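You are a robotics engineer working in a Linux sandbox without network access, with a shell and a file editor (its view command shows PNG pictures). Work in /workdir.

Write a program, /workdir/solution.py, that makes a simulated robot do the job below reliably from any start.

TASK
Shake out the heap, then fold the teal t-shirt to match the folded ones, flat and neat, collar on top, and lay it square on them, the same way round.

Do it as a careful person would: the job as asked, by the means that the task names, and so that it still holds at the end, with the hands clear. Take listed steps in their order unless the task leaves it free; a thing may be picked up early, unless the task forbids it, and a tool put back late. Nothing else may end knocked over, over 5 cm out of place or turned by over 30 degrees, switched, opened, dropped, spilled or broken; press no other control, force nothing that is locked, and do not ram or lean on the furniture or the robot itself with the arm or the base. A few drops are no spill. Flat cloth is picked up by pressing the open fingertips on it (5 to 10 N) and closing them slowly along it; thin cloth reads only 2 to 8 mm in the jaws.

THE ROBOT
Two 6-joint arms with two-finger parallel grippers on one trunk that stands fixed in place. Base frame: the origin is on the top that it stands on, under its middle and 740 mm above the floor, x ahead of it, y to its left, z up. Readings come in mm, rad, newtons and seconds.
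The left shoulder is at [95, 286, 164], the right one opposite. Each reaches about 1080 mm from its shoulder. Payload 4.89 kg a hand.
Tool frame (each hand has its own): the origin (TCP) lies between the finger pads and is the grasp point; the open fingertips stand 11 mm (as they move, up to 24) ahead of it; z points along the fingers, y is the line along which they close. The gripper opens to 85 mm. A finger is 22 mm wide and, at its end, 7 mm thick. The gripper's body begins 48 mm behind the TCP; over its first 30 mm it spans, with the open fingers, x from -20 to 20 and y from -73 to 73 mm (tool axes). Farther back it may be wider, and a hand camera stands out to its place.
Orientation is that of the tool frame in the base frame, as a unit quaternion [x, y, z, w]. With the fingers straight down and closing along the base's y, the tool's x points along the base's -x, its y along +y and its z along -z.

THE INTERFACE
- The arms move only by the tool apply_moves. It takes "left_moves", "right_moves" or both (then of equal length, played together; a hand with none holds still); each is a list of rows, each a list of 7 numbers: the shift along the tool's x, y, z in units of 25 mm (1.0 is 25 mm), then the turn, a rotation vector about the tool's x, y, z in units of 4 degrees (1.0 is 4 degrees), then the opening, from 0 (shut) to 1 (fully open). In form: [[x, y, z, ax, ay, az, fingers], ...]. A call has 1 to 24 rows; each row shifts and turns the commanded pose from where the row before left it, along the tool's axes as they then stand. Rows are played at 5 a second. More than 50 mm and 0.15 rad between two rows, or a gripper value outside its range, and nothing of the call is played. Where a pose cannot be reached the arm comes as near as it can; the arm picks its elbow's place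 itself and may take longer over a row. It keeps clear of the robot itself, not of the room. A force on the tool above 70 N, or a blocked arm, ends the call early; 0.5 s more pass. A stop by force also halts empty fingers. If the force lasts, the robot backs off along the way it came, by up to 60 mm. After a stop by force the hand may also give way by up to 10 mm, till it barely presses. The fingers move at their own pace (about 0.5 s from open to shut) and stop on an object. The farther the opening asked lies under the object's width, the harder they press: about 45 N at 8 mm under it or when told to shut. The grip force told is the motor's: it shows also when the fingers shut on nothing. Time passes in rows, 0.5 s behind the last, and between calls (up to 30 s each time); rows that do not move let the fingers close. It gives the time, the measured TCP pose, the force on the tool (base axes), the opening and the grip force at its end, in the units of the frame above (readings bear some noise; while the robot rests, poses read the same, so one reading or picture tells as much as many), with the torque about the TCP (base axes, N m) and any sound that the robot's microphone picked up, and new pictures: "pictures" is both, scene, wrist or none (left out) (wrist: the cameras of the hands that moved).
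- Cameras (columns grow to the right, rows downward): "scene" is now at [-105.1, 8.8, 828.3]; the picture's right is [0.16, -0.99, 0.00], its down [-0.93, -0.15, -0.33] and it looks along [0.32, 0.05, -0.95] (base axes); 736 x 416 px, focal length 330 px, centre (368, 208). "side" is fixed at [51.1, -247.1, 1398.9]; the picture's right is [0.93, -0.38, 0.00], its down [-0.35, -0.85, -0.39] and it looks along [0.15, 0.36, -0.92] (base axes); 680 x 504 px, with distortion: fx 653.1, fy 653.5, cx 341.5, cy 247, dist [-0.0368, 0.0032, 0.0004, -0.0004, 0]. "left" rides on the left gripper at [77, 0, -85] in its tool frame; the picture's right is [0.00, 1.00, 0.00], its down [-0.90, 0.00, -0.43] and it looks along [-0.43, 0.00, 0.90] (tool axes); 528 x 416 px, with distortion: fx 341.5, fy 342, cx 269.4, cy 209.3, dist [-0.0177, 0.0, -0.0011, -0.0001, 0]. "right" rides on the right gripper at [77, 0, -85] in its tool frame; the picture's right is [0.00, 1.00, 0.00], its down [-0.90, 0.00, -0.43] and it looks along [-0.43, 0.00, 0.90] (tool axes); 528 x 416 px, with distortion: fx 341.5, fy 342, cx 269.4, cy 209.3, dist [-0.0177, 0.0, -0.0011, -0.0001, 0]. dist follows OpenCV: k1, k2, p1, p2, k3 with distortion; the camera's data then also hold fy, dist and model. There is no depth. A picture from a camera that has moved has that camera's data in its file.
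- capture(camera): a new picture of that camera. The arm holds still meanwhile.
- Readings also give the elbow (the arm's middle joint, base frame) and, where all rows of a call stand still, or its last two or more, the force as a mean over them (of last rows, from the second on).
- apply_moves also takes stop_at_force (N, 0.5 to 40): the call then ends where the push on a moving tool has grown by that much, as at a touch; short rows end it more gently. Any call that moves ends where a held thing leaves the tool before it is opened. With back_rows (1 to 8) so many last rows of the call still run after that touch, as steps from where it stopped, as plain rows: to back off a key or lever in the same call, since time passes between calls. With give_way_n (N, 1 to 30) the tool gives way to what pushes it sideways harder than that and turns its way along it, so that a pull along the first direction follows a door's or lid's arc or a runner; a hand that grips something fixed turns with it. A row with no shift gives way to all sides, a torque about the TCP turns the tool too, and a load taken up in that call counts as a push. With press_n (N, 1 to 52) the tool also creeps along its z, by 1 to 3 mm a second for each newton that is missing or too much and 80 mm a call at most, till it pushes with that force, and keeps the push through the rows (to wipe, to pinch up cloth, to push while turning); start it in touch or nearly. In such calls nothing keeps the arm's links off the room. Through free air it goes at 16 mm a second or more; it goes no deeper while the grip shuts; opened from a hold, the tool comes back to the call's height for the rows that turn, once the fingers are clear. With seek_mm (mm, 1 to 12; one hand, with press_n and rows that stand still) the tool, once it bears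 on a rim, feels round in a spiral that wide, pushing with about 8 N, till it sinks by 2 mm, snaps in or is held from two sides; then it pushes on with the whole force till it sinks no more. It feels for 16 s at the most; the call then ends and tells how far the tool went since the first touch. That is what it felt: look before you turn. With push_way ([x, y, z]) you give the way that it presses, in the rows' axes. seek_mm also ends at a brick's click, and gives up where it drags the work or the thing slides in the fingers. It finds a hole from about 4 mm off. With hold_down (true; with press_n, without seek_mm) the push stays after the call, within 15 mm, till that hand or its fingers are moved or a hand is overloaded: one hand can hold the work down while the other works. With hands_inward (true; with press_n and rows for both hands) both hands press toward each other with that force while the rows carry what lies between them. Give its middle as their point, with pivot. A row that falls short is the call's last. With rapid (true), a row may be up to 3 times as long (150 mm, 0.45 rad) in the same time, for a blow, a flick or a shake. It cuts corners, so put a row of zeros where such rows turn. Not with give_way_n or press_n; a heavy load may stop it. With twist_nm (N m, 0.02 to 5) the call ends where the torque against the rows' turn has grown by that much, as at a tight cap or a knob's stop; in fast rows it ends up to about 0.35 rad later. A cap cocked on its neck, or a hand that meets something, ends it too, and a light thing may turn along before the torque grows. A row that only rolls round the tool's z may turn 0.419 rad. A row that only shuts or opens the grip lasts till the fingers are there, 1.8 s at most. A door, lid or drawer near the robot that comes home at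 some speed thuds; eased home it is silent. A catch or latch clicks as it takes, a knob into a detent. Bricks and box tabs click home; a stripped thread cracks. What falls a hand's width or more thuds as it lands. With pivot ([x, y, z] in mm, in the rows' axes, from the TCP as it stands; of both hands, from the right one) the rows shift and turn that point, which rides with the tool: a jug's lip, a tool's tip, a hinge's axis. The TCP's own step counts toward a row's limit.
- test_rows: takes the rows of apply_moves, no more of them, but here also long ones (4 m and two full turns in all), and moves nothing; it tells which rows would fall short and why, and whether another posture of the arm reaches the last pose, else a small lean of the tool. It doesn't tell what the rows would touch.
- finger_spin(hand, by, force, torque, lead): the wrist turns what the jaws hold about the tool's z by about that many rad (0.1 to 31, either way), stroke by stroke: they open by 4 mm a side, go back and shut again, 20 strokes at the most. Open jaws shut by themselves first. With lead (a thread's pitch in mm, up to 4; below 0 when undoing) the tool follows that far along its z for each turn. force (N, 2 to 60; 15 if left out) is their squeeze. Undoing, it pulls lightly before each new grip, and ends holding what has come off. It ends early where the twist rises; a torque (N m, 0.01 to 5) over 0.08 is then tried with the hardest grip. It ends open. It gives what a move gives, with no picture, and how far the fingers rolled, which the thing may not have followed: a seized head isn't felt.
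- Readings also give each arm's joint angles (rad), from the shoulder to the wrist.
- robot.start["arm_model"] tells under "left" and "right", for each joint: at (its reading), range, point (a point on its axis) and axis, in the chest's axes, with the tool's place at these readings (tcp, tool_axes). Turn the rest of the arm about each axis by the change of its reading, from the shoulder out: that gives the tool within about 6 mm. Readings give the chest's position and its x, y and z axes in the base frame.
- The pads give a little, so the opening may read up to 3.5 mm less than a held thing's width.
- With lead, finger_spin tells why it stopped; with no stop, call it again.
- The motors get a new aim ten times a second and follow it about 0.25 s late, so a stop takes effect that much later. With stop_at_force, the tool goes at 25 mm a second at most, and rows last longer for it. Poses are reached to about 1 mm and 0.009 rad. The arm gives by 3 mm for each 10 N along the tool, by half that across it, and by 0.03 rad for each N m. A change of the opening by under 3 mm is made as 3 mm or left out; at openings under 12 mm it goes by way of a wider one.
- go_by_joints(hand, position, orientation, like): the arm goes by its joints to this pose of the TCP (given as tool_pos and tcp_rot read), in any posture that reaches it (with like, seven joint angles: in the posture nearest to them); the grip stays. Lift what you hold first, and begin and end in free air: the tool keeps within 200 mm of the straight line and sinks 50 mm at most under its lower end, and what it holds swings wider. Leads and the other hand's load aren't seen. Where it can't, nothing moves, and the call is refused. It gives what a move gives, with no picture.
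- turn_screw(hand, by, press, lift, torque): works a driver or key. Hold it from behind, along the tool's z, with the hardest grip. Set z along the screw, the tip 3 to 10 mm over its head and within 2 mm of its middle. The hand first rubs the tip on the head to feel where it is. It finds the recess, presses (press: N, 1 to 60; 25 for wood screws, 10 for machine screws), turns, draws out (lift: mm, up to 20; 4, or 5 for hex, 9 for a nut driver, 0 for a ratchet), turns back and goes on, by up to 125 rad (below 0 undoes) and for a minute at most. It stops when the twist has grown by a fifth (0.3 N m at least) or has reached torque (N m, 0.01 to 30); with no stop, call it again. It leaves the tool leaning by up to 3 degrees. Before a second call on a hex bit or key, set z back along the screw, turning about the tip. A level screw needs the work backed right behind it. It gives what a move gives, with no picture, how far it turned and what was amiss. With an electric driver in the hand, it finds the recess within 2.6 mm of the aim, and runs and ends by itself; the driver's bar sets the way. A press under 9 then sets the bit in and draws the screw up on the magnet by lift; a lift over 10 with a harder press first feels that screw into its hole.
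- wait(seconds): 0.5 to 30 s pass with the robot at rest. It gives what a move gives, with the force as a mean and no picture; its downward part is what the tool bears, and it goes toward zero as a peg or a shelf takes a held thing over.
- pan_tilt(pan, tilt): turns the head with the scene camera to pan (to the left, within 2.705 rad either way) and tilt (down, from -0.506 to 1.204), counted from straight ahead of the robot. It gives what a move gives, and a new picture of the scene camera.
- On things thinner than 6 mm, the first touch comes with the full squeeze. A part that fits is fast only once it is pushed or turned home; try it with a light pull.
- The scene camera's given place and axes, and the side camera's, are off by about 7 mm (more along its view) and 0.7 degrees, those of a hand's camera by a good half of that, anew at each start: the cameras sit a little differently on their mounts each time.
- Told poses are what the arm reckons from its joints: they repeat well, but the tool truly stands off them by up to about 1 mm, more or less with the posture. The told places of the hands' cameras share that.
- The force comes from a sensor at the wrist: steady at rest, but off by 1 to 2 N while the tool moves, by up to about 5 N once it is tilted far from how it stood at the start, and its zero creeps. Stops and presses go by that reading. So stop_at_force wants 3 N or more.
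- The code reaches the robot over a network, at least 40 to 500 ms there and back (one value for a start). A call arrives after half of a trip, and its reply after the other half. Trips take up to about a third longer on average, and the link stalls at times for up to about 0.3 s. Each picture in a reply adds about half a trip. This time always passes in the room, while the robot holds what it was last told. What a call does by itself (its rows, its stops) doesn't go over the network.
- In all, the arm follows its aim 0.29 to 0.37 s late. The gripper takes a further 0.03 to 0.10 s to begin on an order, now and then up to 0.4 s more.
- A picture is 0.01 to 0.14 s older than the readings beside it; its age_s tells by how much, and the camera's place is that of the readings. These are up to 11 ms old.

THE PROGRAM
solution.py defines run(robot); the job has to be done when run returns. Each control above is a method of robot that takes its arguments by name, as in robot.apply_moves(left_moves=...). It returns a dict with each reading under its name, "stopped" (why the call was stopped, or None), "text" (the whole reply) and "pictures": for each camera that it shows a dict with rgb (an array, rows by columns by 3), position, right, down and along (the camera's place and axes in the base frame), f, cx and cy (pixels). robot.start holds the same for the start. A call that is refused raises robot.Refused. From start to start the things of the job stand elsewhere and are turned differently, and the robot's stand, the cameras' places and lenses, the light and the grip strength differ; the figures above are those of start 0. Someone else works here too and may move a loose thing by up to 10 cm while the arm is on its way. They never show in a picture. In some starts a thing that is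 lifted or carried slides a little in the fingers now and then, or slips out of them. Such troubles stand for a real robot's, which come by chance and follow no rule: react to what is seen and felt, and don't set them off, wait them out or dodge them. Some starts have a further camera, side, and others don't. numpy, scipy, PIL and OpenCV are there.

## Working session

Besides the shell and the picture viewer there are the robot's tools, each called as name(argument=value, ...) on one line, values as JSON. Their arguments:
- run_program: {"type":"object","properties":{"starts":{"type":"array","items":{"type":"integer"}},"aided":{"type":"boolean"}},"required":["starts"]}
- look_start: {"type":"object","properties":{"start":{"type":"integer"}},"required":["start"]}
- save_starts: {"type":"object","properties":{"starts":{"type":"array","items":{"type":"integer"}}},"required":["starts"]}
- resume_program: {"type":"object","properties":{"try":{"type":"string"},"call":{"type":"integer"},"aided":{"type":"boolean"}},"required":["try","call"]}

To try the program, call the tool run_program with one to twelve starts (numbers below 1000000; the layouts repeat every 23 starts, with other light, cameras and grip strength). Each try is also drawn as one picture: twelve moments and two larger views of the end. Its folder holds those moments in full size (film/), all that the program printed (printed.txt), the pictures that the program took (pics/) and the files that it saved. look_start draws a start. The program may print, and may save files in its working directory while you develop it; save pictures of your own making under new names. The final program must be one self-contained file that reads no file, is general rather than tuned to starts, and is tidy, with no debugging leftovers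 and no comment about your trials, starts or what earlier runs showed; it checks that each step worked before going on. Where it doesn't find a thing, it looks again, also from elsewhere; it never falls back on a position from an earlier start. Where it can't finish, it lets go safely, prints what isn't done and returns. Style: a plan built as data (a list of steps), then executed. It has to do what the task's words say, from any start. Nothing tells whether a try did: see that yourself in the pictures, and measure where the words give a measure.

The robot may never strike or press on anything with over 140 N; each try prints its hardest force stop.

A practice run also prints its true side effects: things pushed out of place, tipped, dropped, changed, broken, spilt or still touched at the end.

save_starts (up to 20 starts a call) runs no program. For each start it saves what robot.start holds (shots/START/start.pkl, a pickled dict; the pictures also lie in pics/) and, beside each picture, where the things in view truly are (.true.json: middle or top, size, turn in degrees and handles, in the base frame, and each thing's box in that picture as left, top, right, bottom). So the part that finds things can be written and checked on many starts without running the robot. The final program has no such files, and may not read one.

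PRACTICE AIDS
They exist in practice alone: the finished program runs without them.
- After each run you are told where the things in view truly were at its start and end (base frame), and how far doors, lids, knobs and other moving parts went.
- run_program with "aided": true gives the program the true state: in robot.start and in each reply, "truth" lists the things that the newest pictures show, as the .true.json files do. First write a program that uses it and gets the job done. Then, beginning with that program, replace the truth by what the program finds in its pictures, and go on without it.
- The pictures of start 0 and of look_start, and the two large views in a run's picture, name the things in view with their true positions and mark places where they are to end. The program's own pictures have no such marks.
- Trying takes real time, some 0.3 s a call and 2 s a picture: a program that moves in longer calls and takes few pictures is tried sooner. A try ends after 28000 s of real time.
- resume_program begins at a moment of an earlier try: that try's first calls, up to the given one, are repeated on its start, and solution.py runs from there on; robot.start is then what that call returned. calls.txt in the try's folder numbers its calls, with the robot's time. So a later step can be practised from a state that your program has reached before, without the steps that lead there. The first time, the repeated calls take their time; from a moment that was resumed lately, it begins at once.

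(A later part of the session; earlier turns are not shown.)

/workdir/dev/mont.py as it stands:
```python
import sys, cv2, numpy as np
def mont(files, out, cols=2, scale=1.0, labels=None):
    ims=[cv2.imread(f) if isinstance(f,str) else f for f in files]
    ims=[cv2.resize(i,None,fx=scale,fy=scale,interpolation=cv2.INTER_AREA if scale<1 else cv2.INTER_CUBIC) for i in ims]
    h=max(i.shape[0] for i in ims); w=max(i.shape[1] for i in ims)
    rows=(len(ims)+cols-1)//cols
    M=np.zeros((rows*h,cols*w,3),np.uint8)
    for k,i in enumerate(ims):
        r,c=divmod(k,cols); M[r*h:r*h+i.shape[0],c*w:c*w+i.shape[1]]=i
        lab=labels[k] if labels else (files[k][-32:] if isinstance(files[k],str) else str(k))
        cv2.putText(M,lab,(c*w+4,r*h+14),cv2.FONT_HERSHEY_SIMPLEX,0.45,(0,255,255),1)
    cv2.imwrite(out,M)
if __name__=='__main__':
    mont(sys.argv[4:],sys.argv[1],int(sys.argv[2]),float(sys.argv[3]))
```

View /workdir/dev/o0.png

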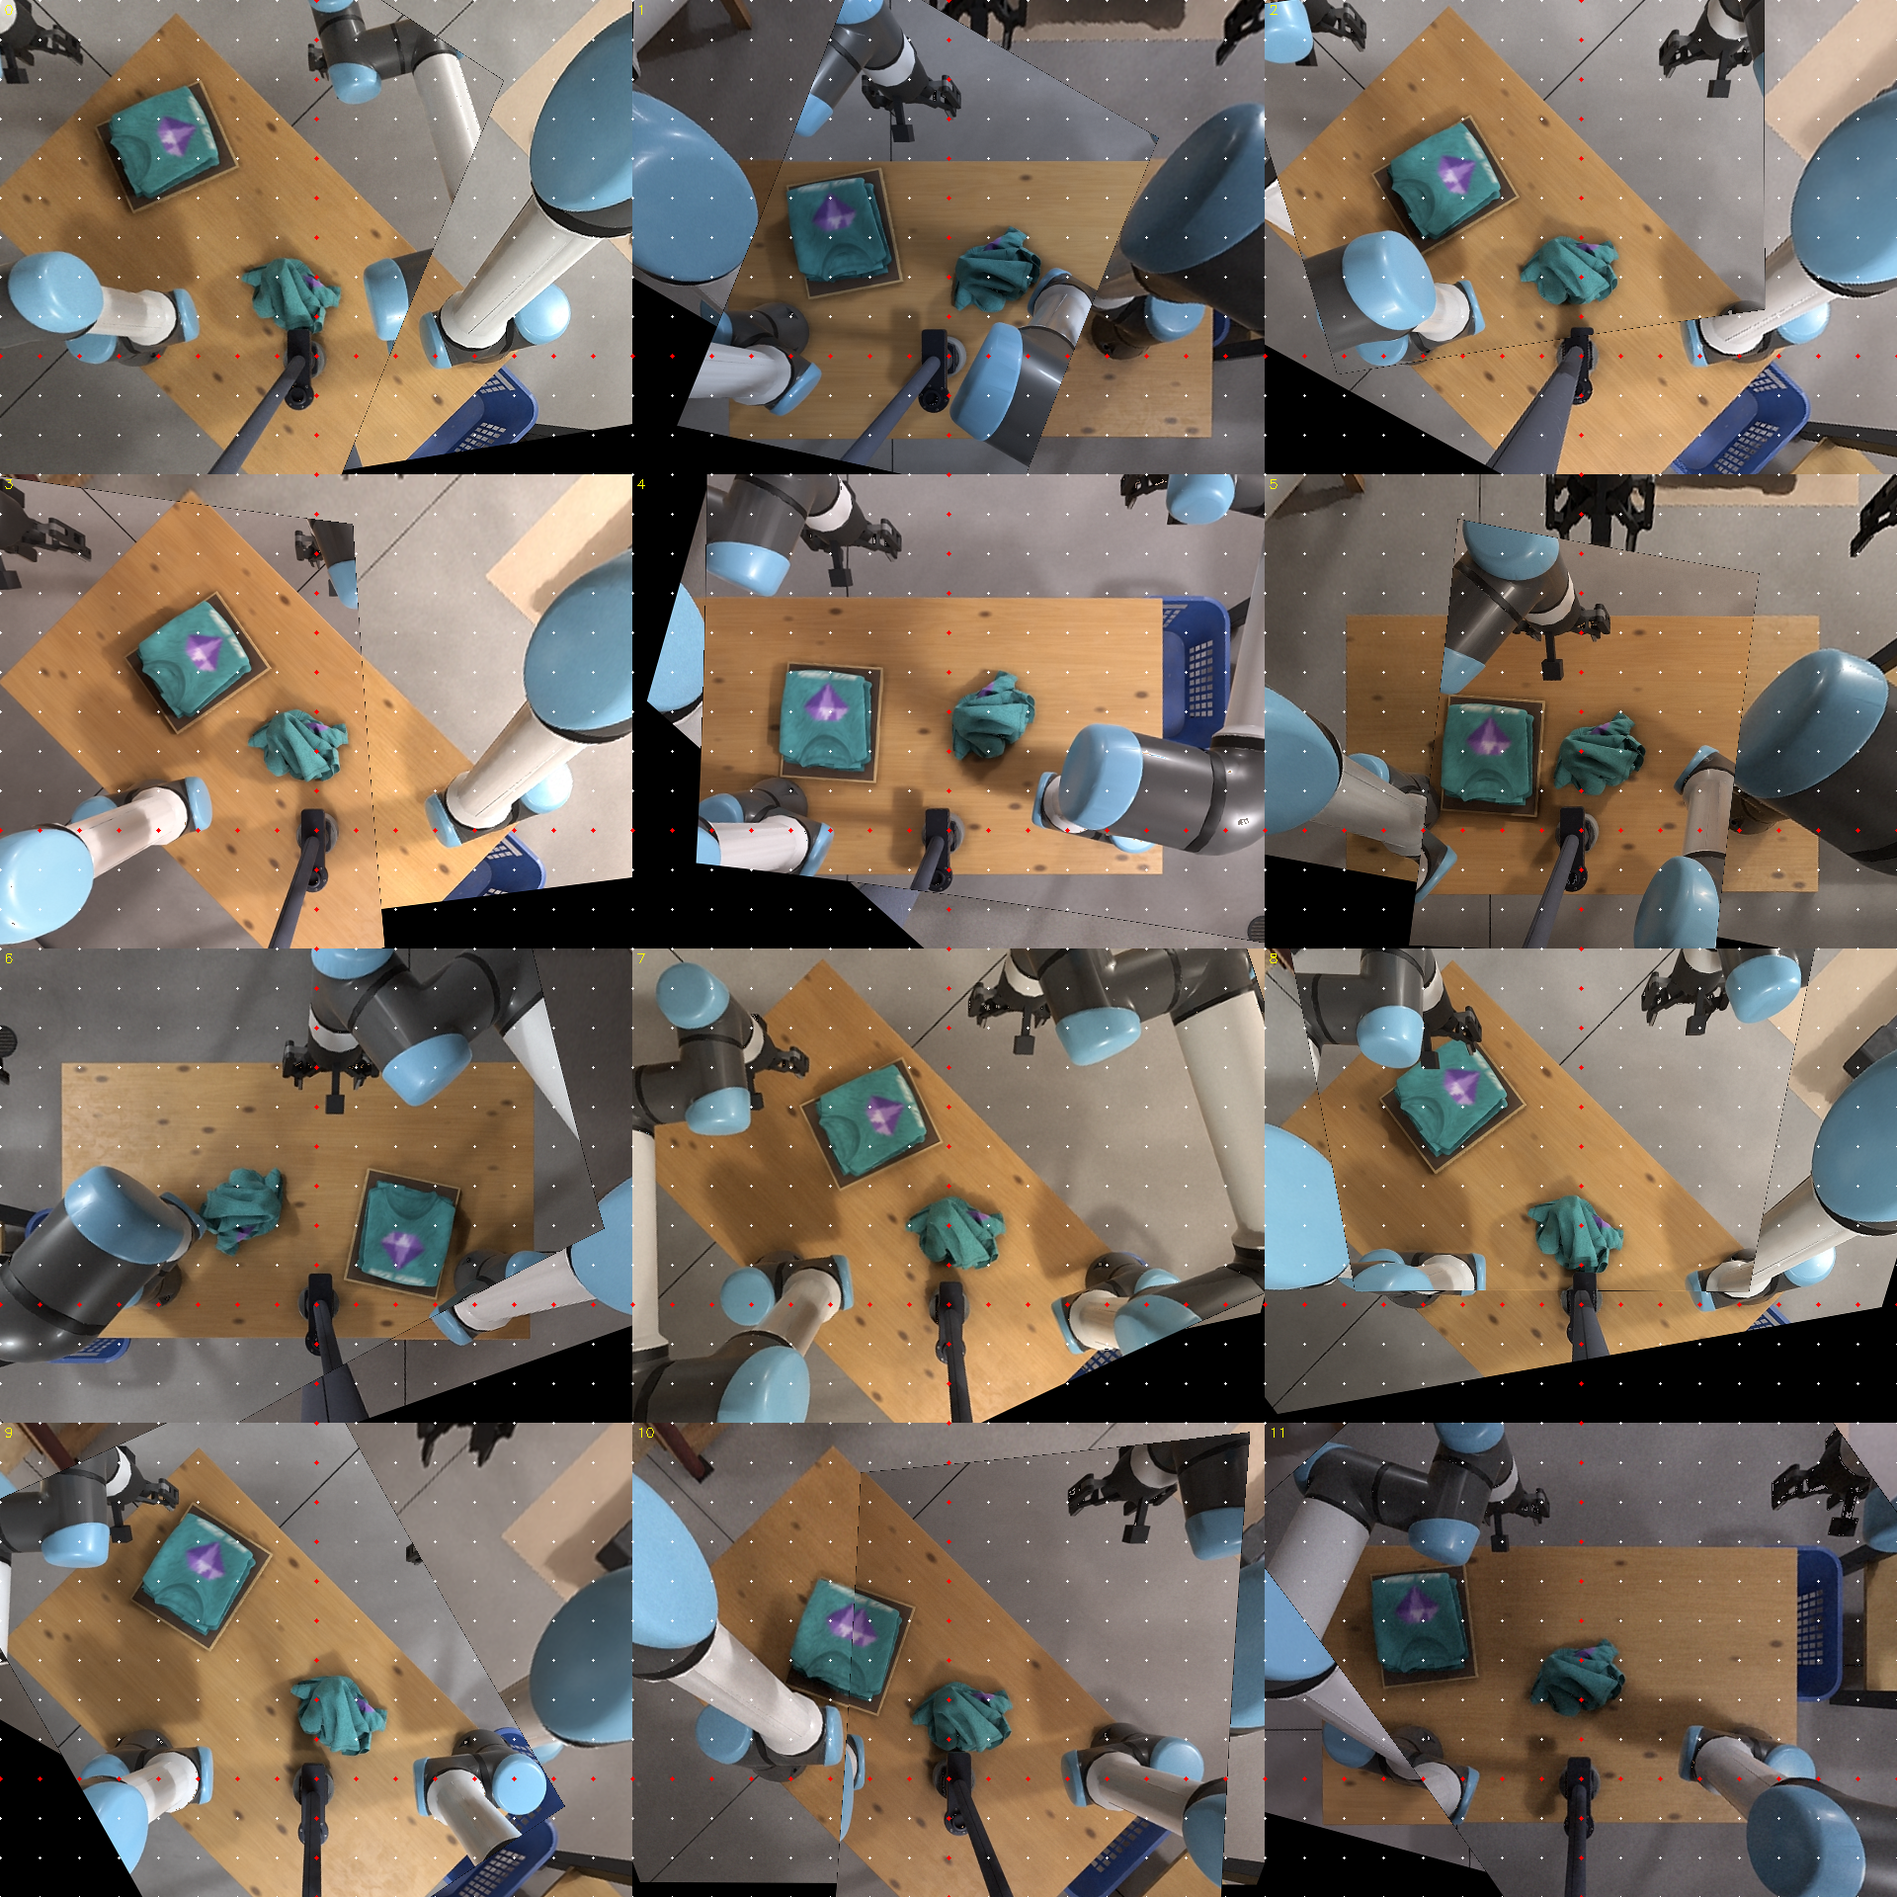

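View /workdir/dev/o1.png

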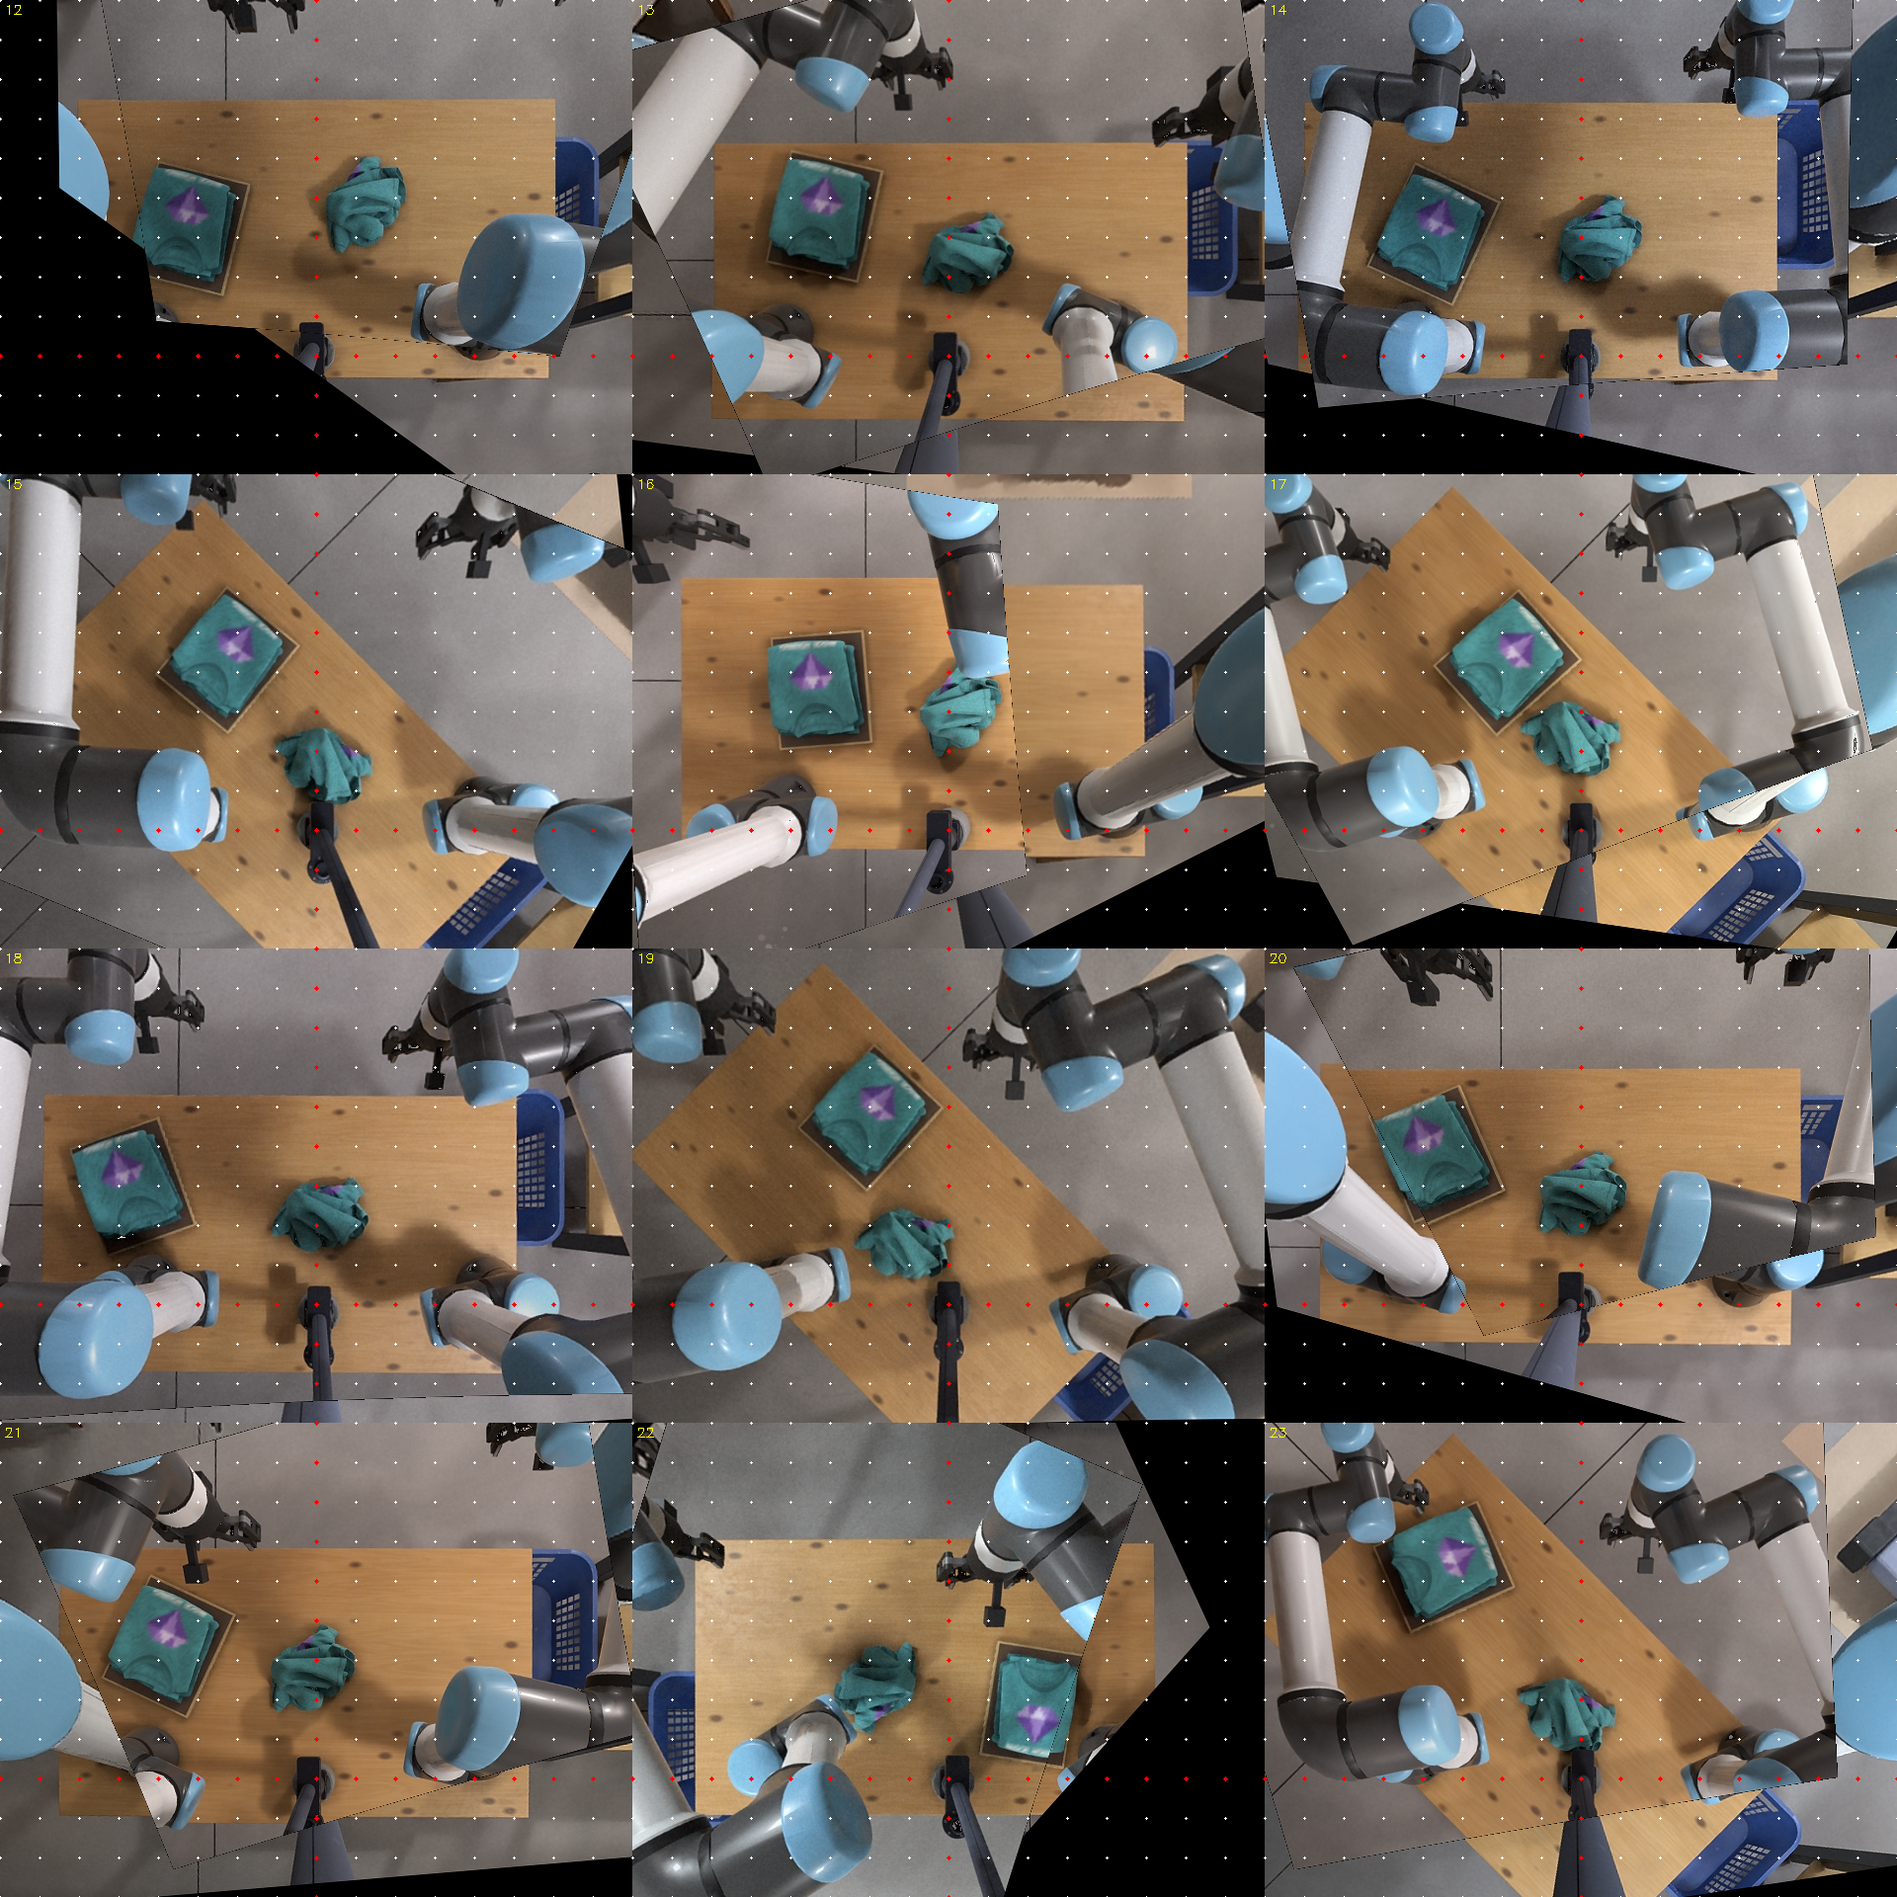

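```bash
cd /workdir; cat > dev/base.py <<'E'
import time
import numpy as np
import cv2
from scipy.spatial.transform import Rotation as Rot

HANDS = ("left", "right")

def down(yaw=0.0, lean=0.0, lean_dir=0.0):
    """Fingers down, turned by yaw (deg); leaning by lean deg so that fingers point toward lean_dir."""
    R = Rot.from_euler("z", yaw, degrees=True) * Rot.from_quat([0, 1, 0, 0])
    d = np.radians(lean_dir)
    return Rot.from_rotvec(np.radians(lean) * np.array([np.sin(d), -np.cos(d), 0])) * R

class Bot:
    def __init__(s, robot):
        s.r = robot; s.last = robot.start; s.t0 = time.time(); s.n = 0
        s.grip = {h: (1.0 if s.last[h + "_width"] > 80 else 0.0 if s.last[h + "_width"] < 15 else s.last[h + "_width"] / 85) for h in HANDS}
    def pos(s, h): return np.array(s.last[h + "_tool_pos"], float)
    def rot(s, h): return Rot.from_quat(s.last[h + "_tcp_rot"])
    def note(s, r, tag=""):
        s.last = r; s.n += 1
        print(f"[{s.n}] {tag} t={r['clock']:.1f} real={time.time()-s.t0:.0f} stop={r['stopped']}")
        for h in HANDS:
            print("     ", h, r[h + "_tool_pos"], "F", r[h + "_ft_force"], "w", r[h + "_width"], "g", r[h + "_grip_force"], "q", r[h + "_joint angles"])
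        return r
    def play(s, paths, tag="", **kw):
        """paths: hand -> list of (pos, rot, grip), one a row."""
        n = max(len(p) for p in paths.values())
        for i in range(0, n, 24):
            args = {}
            for h, path in paths.items():
                p, R = s.pos(h), s.rot(h); rows = []
                if i: p, R = path[min(i, len(path)) - 1][:2]
                for k in range(i, min(n, i + 24)):
                    q, S, g = path[min(k, len(path) - 1)]
                    rows.append([*(R.inv().apply(np.array(q) - p) / 25), *(np.degrees((R.inv() * S).as_rotvec()) / 4), g])
                    p, R = np.array(q, float), S; s.grip[h] = g
                args[h + "_moves"] = [[float(v) for v in r] for r in rows]
            r = s.note(s.r.apply_moves(**args, **kw), tag)
            if r["stopped"]: break
        return r
    def line(s, a, b, n):
        d = (a[1].inv() * b[1]).as_rotvec()
        return [(a[0] + (np.array(b[0]) - a[0]) * k / n, a[1] * Rot.from_rotvec(d * k / n), b[2]) for k in range(1, n + 1)]
    def go(s, *ways, step=45, turn=0.14, tag="", **kw):
        """ways: dicts hand -> (pos, rot or None, grip or None)"""
        hs = {h for w in ways for h in w}
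        cur = {h: (s.pos(h), s.rot(h), s.grip[h]) for h in hs}
        paths = {h: [] for h in hs}
        for w in ways:
            nxt = {}
            for h in hs:
                t = list(w.get(h, (None,))) + [None, None]
                nxt[h] = (cur[h][0] if t[0] is None else np.array(t[0], float), cur[h][1] if t[1] is None else t[1], cur[h][2] if t[2] is None else t[2])
            n = max(1, *(int(np.ceil(max(np.linalg.norm(nxt[h][0] - cur[h][0]) / step, (cur[h][1].inv() * nxt[h][1]).magnitude() / turn))) for h in hs))
            n = max(n, w.get("n", 1)) if False else n
            for h in hs: paths[h] += s.line(cur[h], nxt[h], n)
            cur = nxt
        return s.play(paths, tag, **kw)
    def rows(s, tag="", **kw):
        for h in HANDS:
            if h + "_moves" in kw: s.grip[h] = kw[h + "_moves"][-1][6]
        return s.note(s.r.apply_moves(**kw), tag)
    def cap(s, *cams):
        out = [s.r.capture(camera=c)["pictures"][c] for c in cams]
        s.n += len(cams)
        return out
E
cat > dev/e1.py <<'E'
def run(robot):
    import os
    print(os.getcwd(), os.listdir("."))
    b = Bot(robot)
    b.go({"right": ((256, -10, 150), down(45), 0.7), "left": ((450, 520, 350), down(0))}, tag="above")
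    b.note(robot.pan_tilt(pan=0, tilt=1.1))
    b.cap("right")
    r = b.go({"right": ((256, -10, 25),)}, step=25, stop_at_force=5, tag="down")
    print(r["text"])
    b.go({"right": (None, None, 0)}, tag="shut")
    b.cap("right", "side")
    b.go({"right": ((400, -10, 600),)}, tag="lift")
    b.cap("right", "side", "scene")
    b.note(robot.wait(seconds=1))
    b.note(robot.pan_tilt(pan=0, tilt=0.7))
E
cat dev/base.py dev/e1.py > solution.py
```

```text
(no output)
```

run_program(starts=[11], aided=true)

```text
start 11: the program ran to its end; ended at 20 s after 13 calls; force stops 0; side effects: fair tee is still touched; picture: runs/003_start11/film.png
truly, at the start (base frame, mm): teal t-shirt middle [256.0, 0.0, 30.0], its own corners (two of the hem, then the upper outer ends) [[185.0, 40.0, 2.0], [237.0, -25.0, 5.0], [222.0, -80.0, 1.0], [224.0, 101.0, 1.0]], the middle of its top edge [345.0, -49.0, 9.0], 18% lying open; folded teal t-shirt middle [391.0, 395.0, 40.0], turned 98.0 degrees; folded teal t-shirt middle [379.0, 385.0, 19.0], turned 95.0 degrees; shirt display board middle [386.0, 392.0, 5.0], turned 97.0 degrees
truly, at the end (base frame, mm): teal t-shirt middle [404.0, -5.0, 500.0], its own corners (two of the hem, then the upper outer ends) [[312.0, -56.0, 444.0], [370.0, -27.0, 502.0], [382.0, -85.0, 428.0], [403.0, 34.0, 319.0]], the middle of its top edge [430.0, -38.0, 407.0], 11% lying open; folded teal t-shirt middle [391.0, 395.0, 40.0], turned 98.0 degrees; folded teal t-shirt middle [379.0, 385.0, 19.0], turned 95.0 degrees; shirt display board middle [386.0, 392.0, 5.0], turned 97.0 degrees
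1, -0.1, 0.3] w 59.2 g 0.1 q [0.824, -0.012, 0.0, 2.108, 2.094, 1.567, 0.042]
[4] down t=10.2 real=24 stop=stopped in row 6 (right hand): the force on the tool changed by as much as was asked; the commanded pose now lies on the row's line, as far along as the tool got
      left [449.9, 520.0, 350.0] F [0.8, -0.3, -0.2] w 85.1 g 0.1 q [-0.59, -0.267, 0.0, 1.791, 1.524, 1.571, -0.59]
      right [256.7, -9.6, 41.0] F [-0.4, 0.0, 3.5] w 59.5 g 0.5 q [0.824, 0.19, 0.0, 2.244, 2.435, 1.567, 0.044]
clock: 10.2
left_tool_pos: [449.9, 520.0, 350.0]
left_tcp_rot: [0.0, 1.0, 0.0, 0.0]
left_ft_force: [0.8, -0.3, -0.2]
left_torque: [0.04, 0.14, -0.01]
left_width: 85.1
left_grip_force: 0.1
left_joint angles: [-0.59, -0.267, 0.0, 1.791, 1.524, 1.571, -0.59]
left_elbow: [-29.0, 351.9, 574.0]
right_tool_pos: [256.7, -9.6, 41.0]
right_tcp_rot: [-0.381, 0.925, 0.002, -0.001]
right_ft_force: [-0.4, 0.0, 3.5]
right_torque: [0.0, -0.06, -0.02]
right_width: 59.5
right_grip_force: 0.5
right_joint angles: [0.824, 0.19, 0.0, 2.244, 2.435, 1.567, 0.044]
right_elbow: [109.9, -356.0, 581.1]
right joints allow a turn about the tool's z of: [2.967, -2.967]
chest position: [0.0, 0.0, 163.8]
chest axes: [[1.0, 0.0, 0.0], [0.0, 1.0, 0.0], [0.0, 0.0, 1.0]]
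head pan, tilt: [0.0, 1.098]
stopped in row 6 (right hand): the force on the tool changed by as much as was asked; the commanded pose now lies on the row's line, as far along as the tool got
[5] shut t=13.0 real=59 stop=None
      left [449.9, 520.0, 350.0] F [0.5, -0.3, 0.0] w 85.1 g 0.1 q [-0.59, -0.267, 0.0, 1.791, 1.524, 1.571, -0.59]
      right [257.2, -9.7, 42.6] F [1.0, -0.8, 6.2] w 14.4 g 21.3 q [0.827, 0.187, 0.0, 2.244, 2.436, 1.576, 0.042]
[8] lift t=16.7 real=92 stop=None
      left [450.0, 519.9, 350.0] F [0.7, -0.2, 0.1] w 85.1 g 0.3 q [-0.59, -0.267, 0.0, 1.791, 1.525, 1.571, -0.59]
      right [403.7, -9.6, 596.8] F [-0.3, 0.4, -0.7] w 14.1 g 19.7 q [0.621, 0.325, 0.0, 0.478, 0.806, 1.571, -0.164]
[12]  t=18.8 real=111 stop=None
      left [450.0, 519.9, 350.0] F [1.0, -0.1, 0.0] w 85.1 g 0.1 q [-0.59, -0.267, 0.0, 1.791, 1.524, 1.571, -0.59]
      right [403.9, -9.3, 596.6] F [-0.5, 0.7, -1.0] w 14.1 g 19.9 q [0.621, 0.326, 0.0, 0.478, 0.805, 1.571, -0.164]
[13]  t=20.2 real=122 stop=None
      left [450.0, 519.9, 350.0] F [0.8, -0.1, 0.2] w 85.1 g 0.0 q [-0.59, -0.267, 0.0, 1.791, 1.524, 1.571, -0.59]
      right [404.0, -9.3, 596.6] F [-0.5, 0.3, -1.0] w 14.1 g 19.7 q [0.621, 0.326, 0.0, 0.478, 0.805, 1.571, -0.164]
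```

```bash
cd /workdir; ls -R runs/003_start11 | head -60; cat runs/003_start11/calls.txt; head -20 runs/003_start11/printed.txt; python3 dev/mont.py dev/a.png 3 0.9 runs/003_start11/pics/*.png
```

```text
runs/003_start11:
calls.txt
film
film.png
pics
printed.txt
solution.py

runs/003_start11/film:
00_0s.png
01_4s.png
02_4s.png
03_10s.png
04_10s.png
05_17s.png
06_17s.png
07_17s.png
08_17s.png
09_20s.png
10_20s.png
11_20s.png

runs/003_start11/pics:
000_left.json
000_left.png
000_right.json
000_right.png
000_scene.json
000_scene.png
000_side.json
000_side.png
002_scene.json
002_scene.png
003_right.json
003_right.png
007_right.json
007_right.png
008_side.json
008_side.png
011_right.json
011_right.png
012_side.json
012_side.png
013_scene.json
013_scene.png
015_scene.json
015_scene.png
1 3.2 s apply_moves
2 4.5 s pan_tilt
3 4.6 s capture
4 10.2 s apply_moves
5 13.0 s apply_moves
6 13.1 s capture
7 13.3 s capture
8 16.7 s apply_moves
9 16.8 s capture
10 17.0 s capture
11 17.1 s capture
12 18.8 s wait
13 20.2 s pan_tilt
/workdir/runs/003_start11 ['.link', 'solution.py', 'printed.txt', 'pics']
[1] above t=3.2 real=2 stop=None
      left [449.7, 520.2, 350.1] F [0.3, -0.1, 0.0] w 85.1 g 0.1 q [-0.593, -0.267, 0.0, 1.791, 1.524, 1.567, -0.593]
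      right [255.6, -10.3, 149.9] F [-0.4, 0.0, -0.2] w 59.2 g 0.0 q [0.826, -0.01, 0.0, 2.107, 2.094, 1.571, 0.044]
[2]  t=4.5 real=3 stop=None
      left [449.9, 520.2, 350.0] F [0.5, -0.2, 0.2] w 85.1 g 0.1 q [-0.592, -0.267, 0.0, 1.791, 1.524, 1.571, -0.592]
      right [255.8, -10.6, 150.1] F [0.1, -0.1, 0.3] w 59.2 g 0.1 q [0.824, -0.012, 0.0, 2.108, 2.094, 1.567, 0.042]
[4] down t=10.2 real=24 stop=stopped in row 6 (right hand): the force on the tool changed by as much as was asked; the commanded pose now lies on the row's line, as far along as the tool got
      left [449.9, 520.0, 350.0] F [0.8, -0.3, -0.2] w 85.1 g 0.1 q [-0.59, -0.267, 0.0, 1.791, 1.524, 1.571, -0.59]
      right [256.7, -9.6, 41.0] F [-0.4, 0.0, 3.5] w 59.5 g 0.5 q [0.824, 0.19, 0.0, 2.244, 2.435, 1.567, 0.044]
clock: 10.2
left_tool_pos: [449.9, 520.0, 350.0]
left_tcp_rot: [0.0, 1.0, 0.0, 0.0]
left_ft_force: [0.8, -0.3, -0.2]
left_torque: [0.04, 0.14, -0.01]
left_width: 85.1
left_grip_force: 0.1
left_joint angles: [-0.59, -0.267, 0.0, 1.791, 1.524, 1.571, -0.59]
left_elbow: [-29.0, 351.9, 574.0]
right_tool_pos: [256.7, -9.6, 41.0]
```

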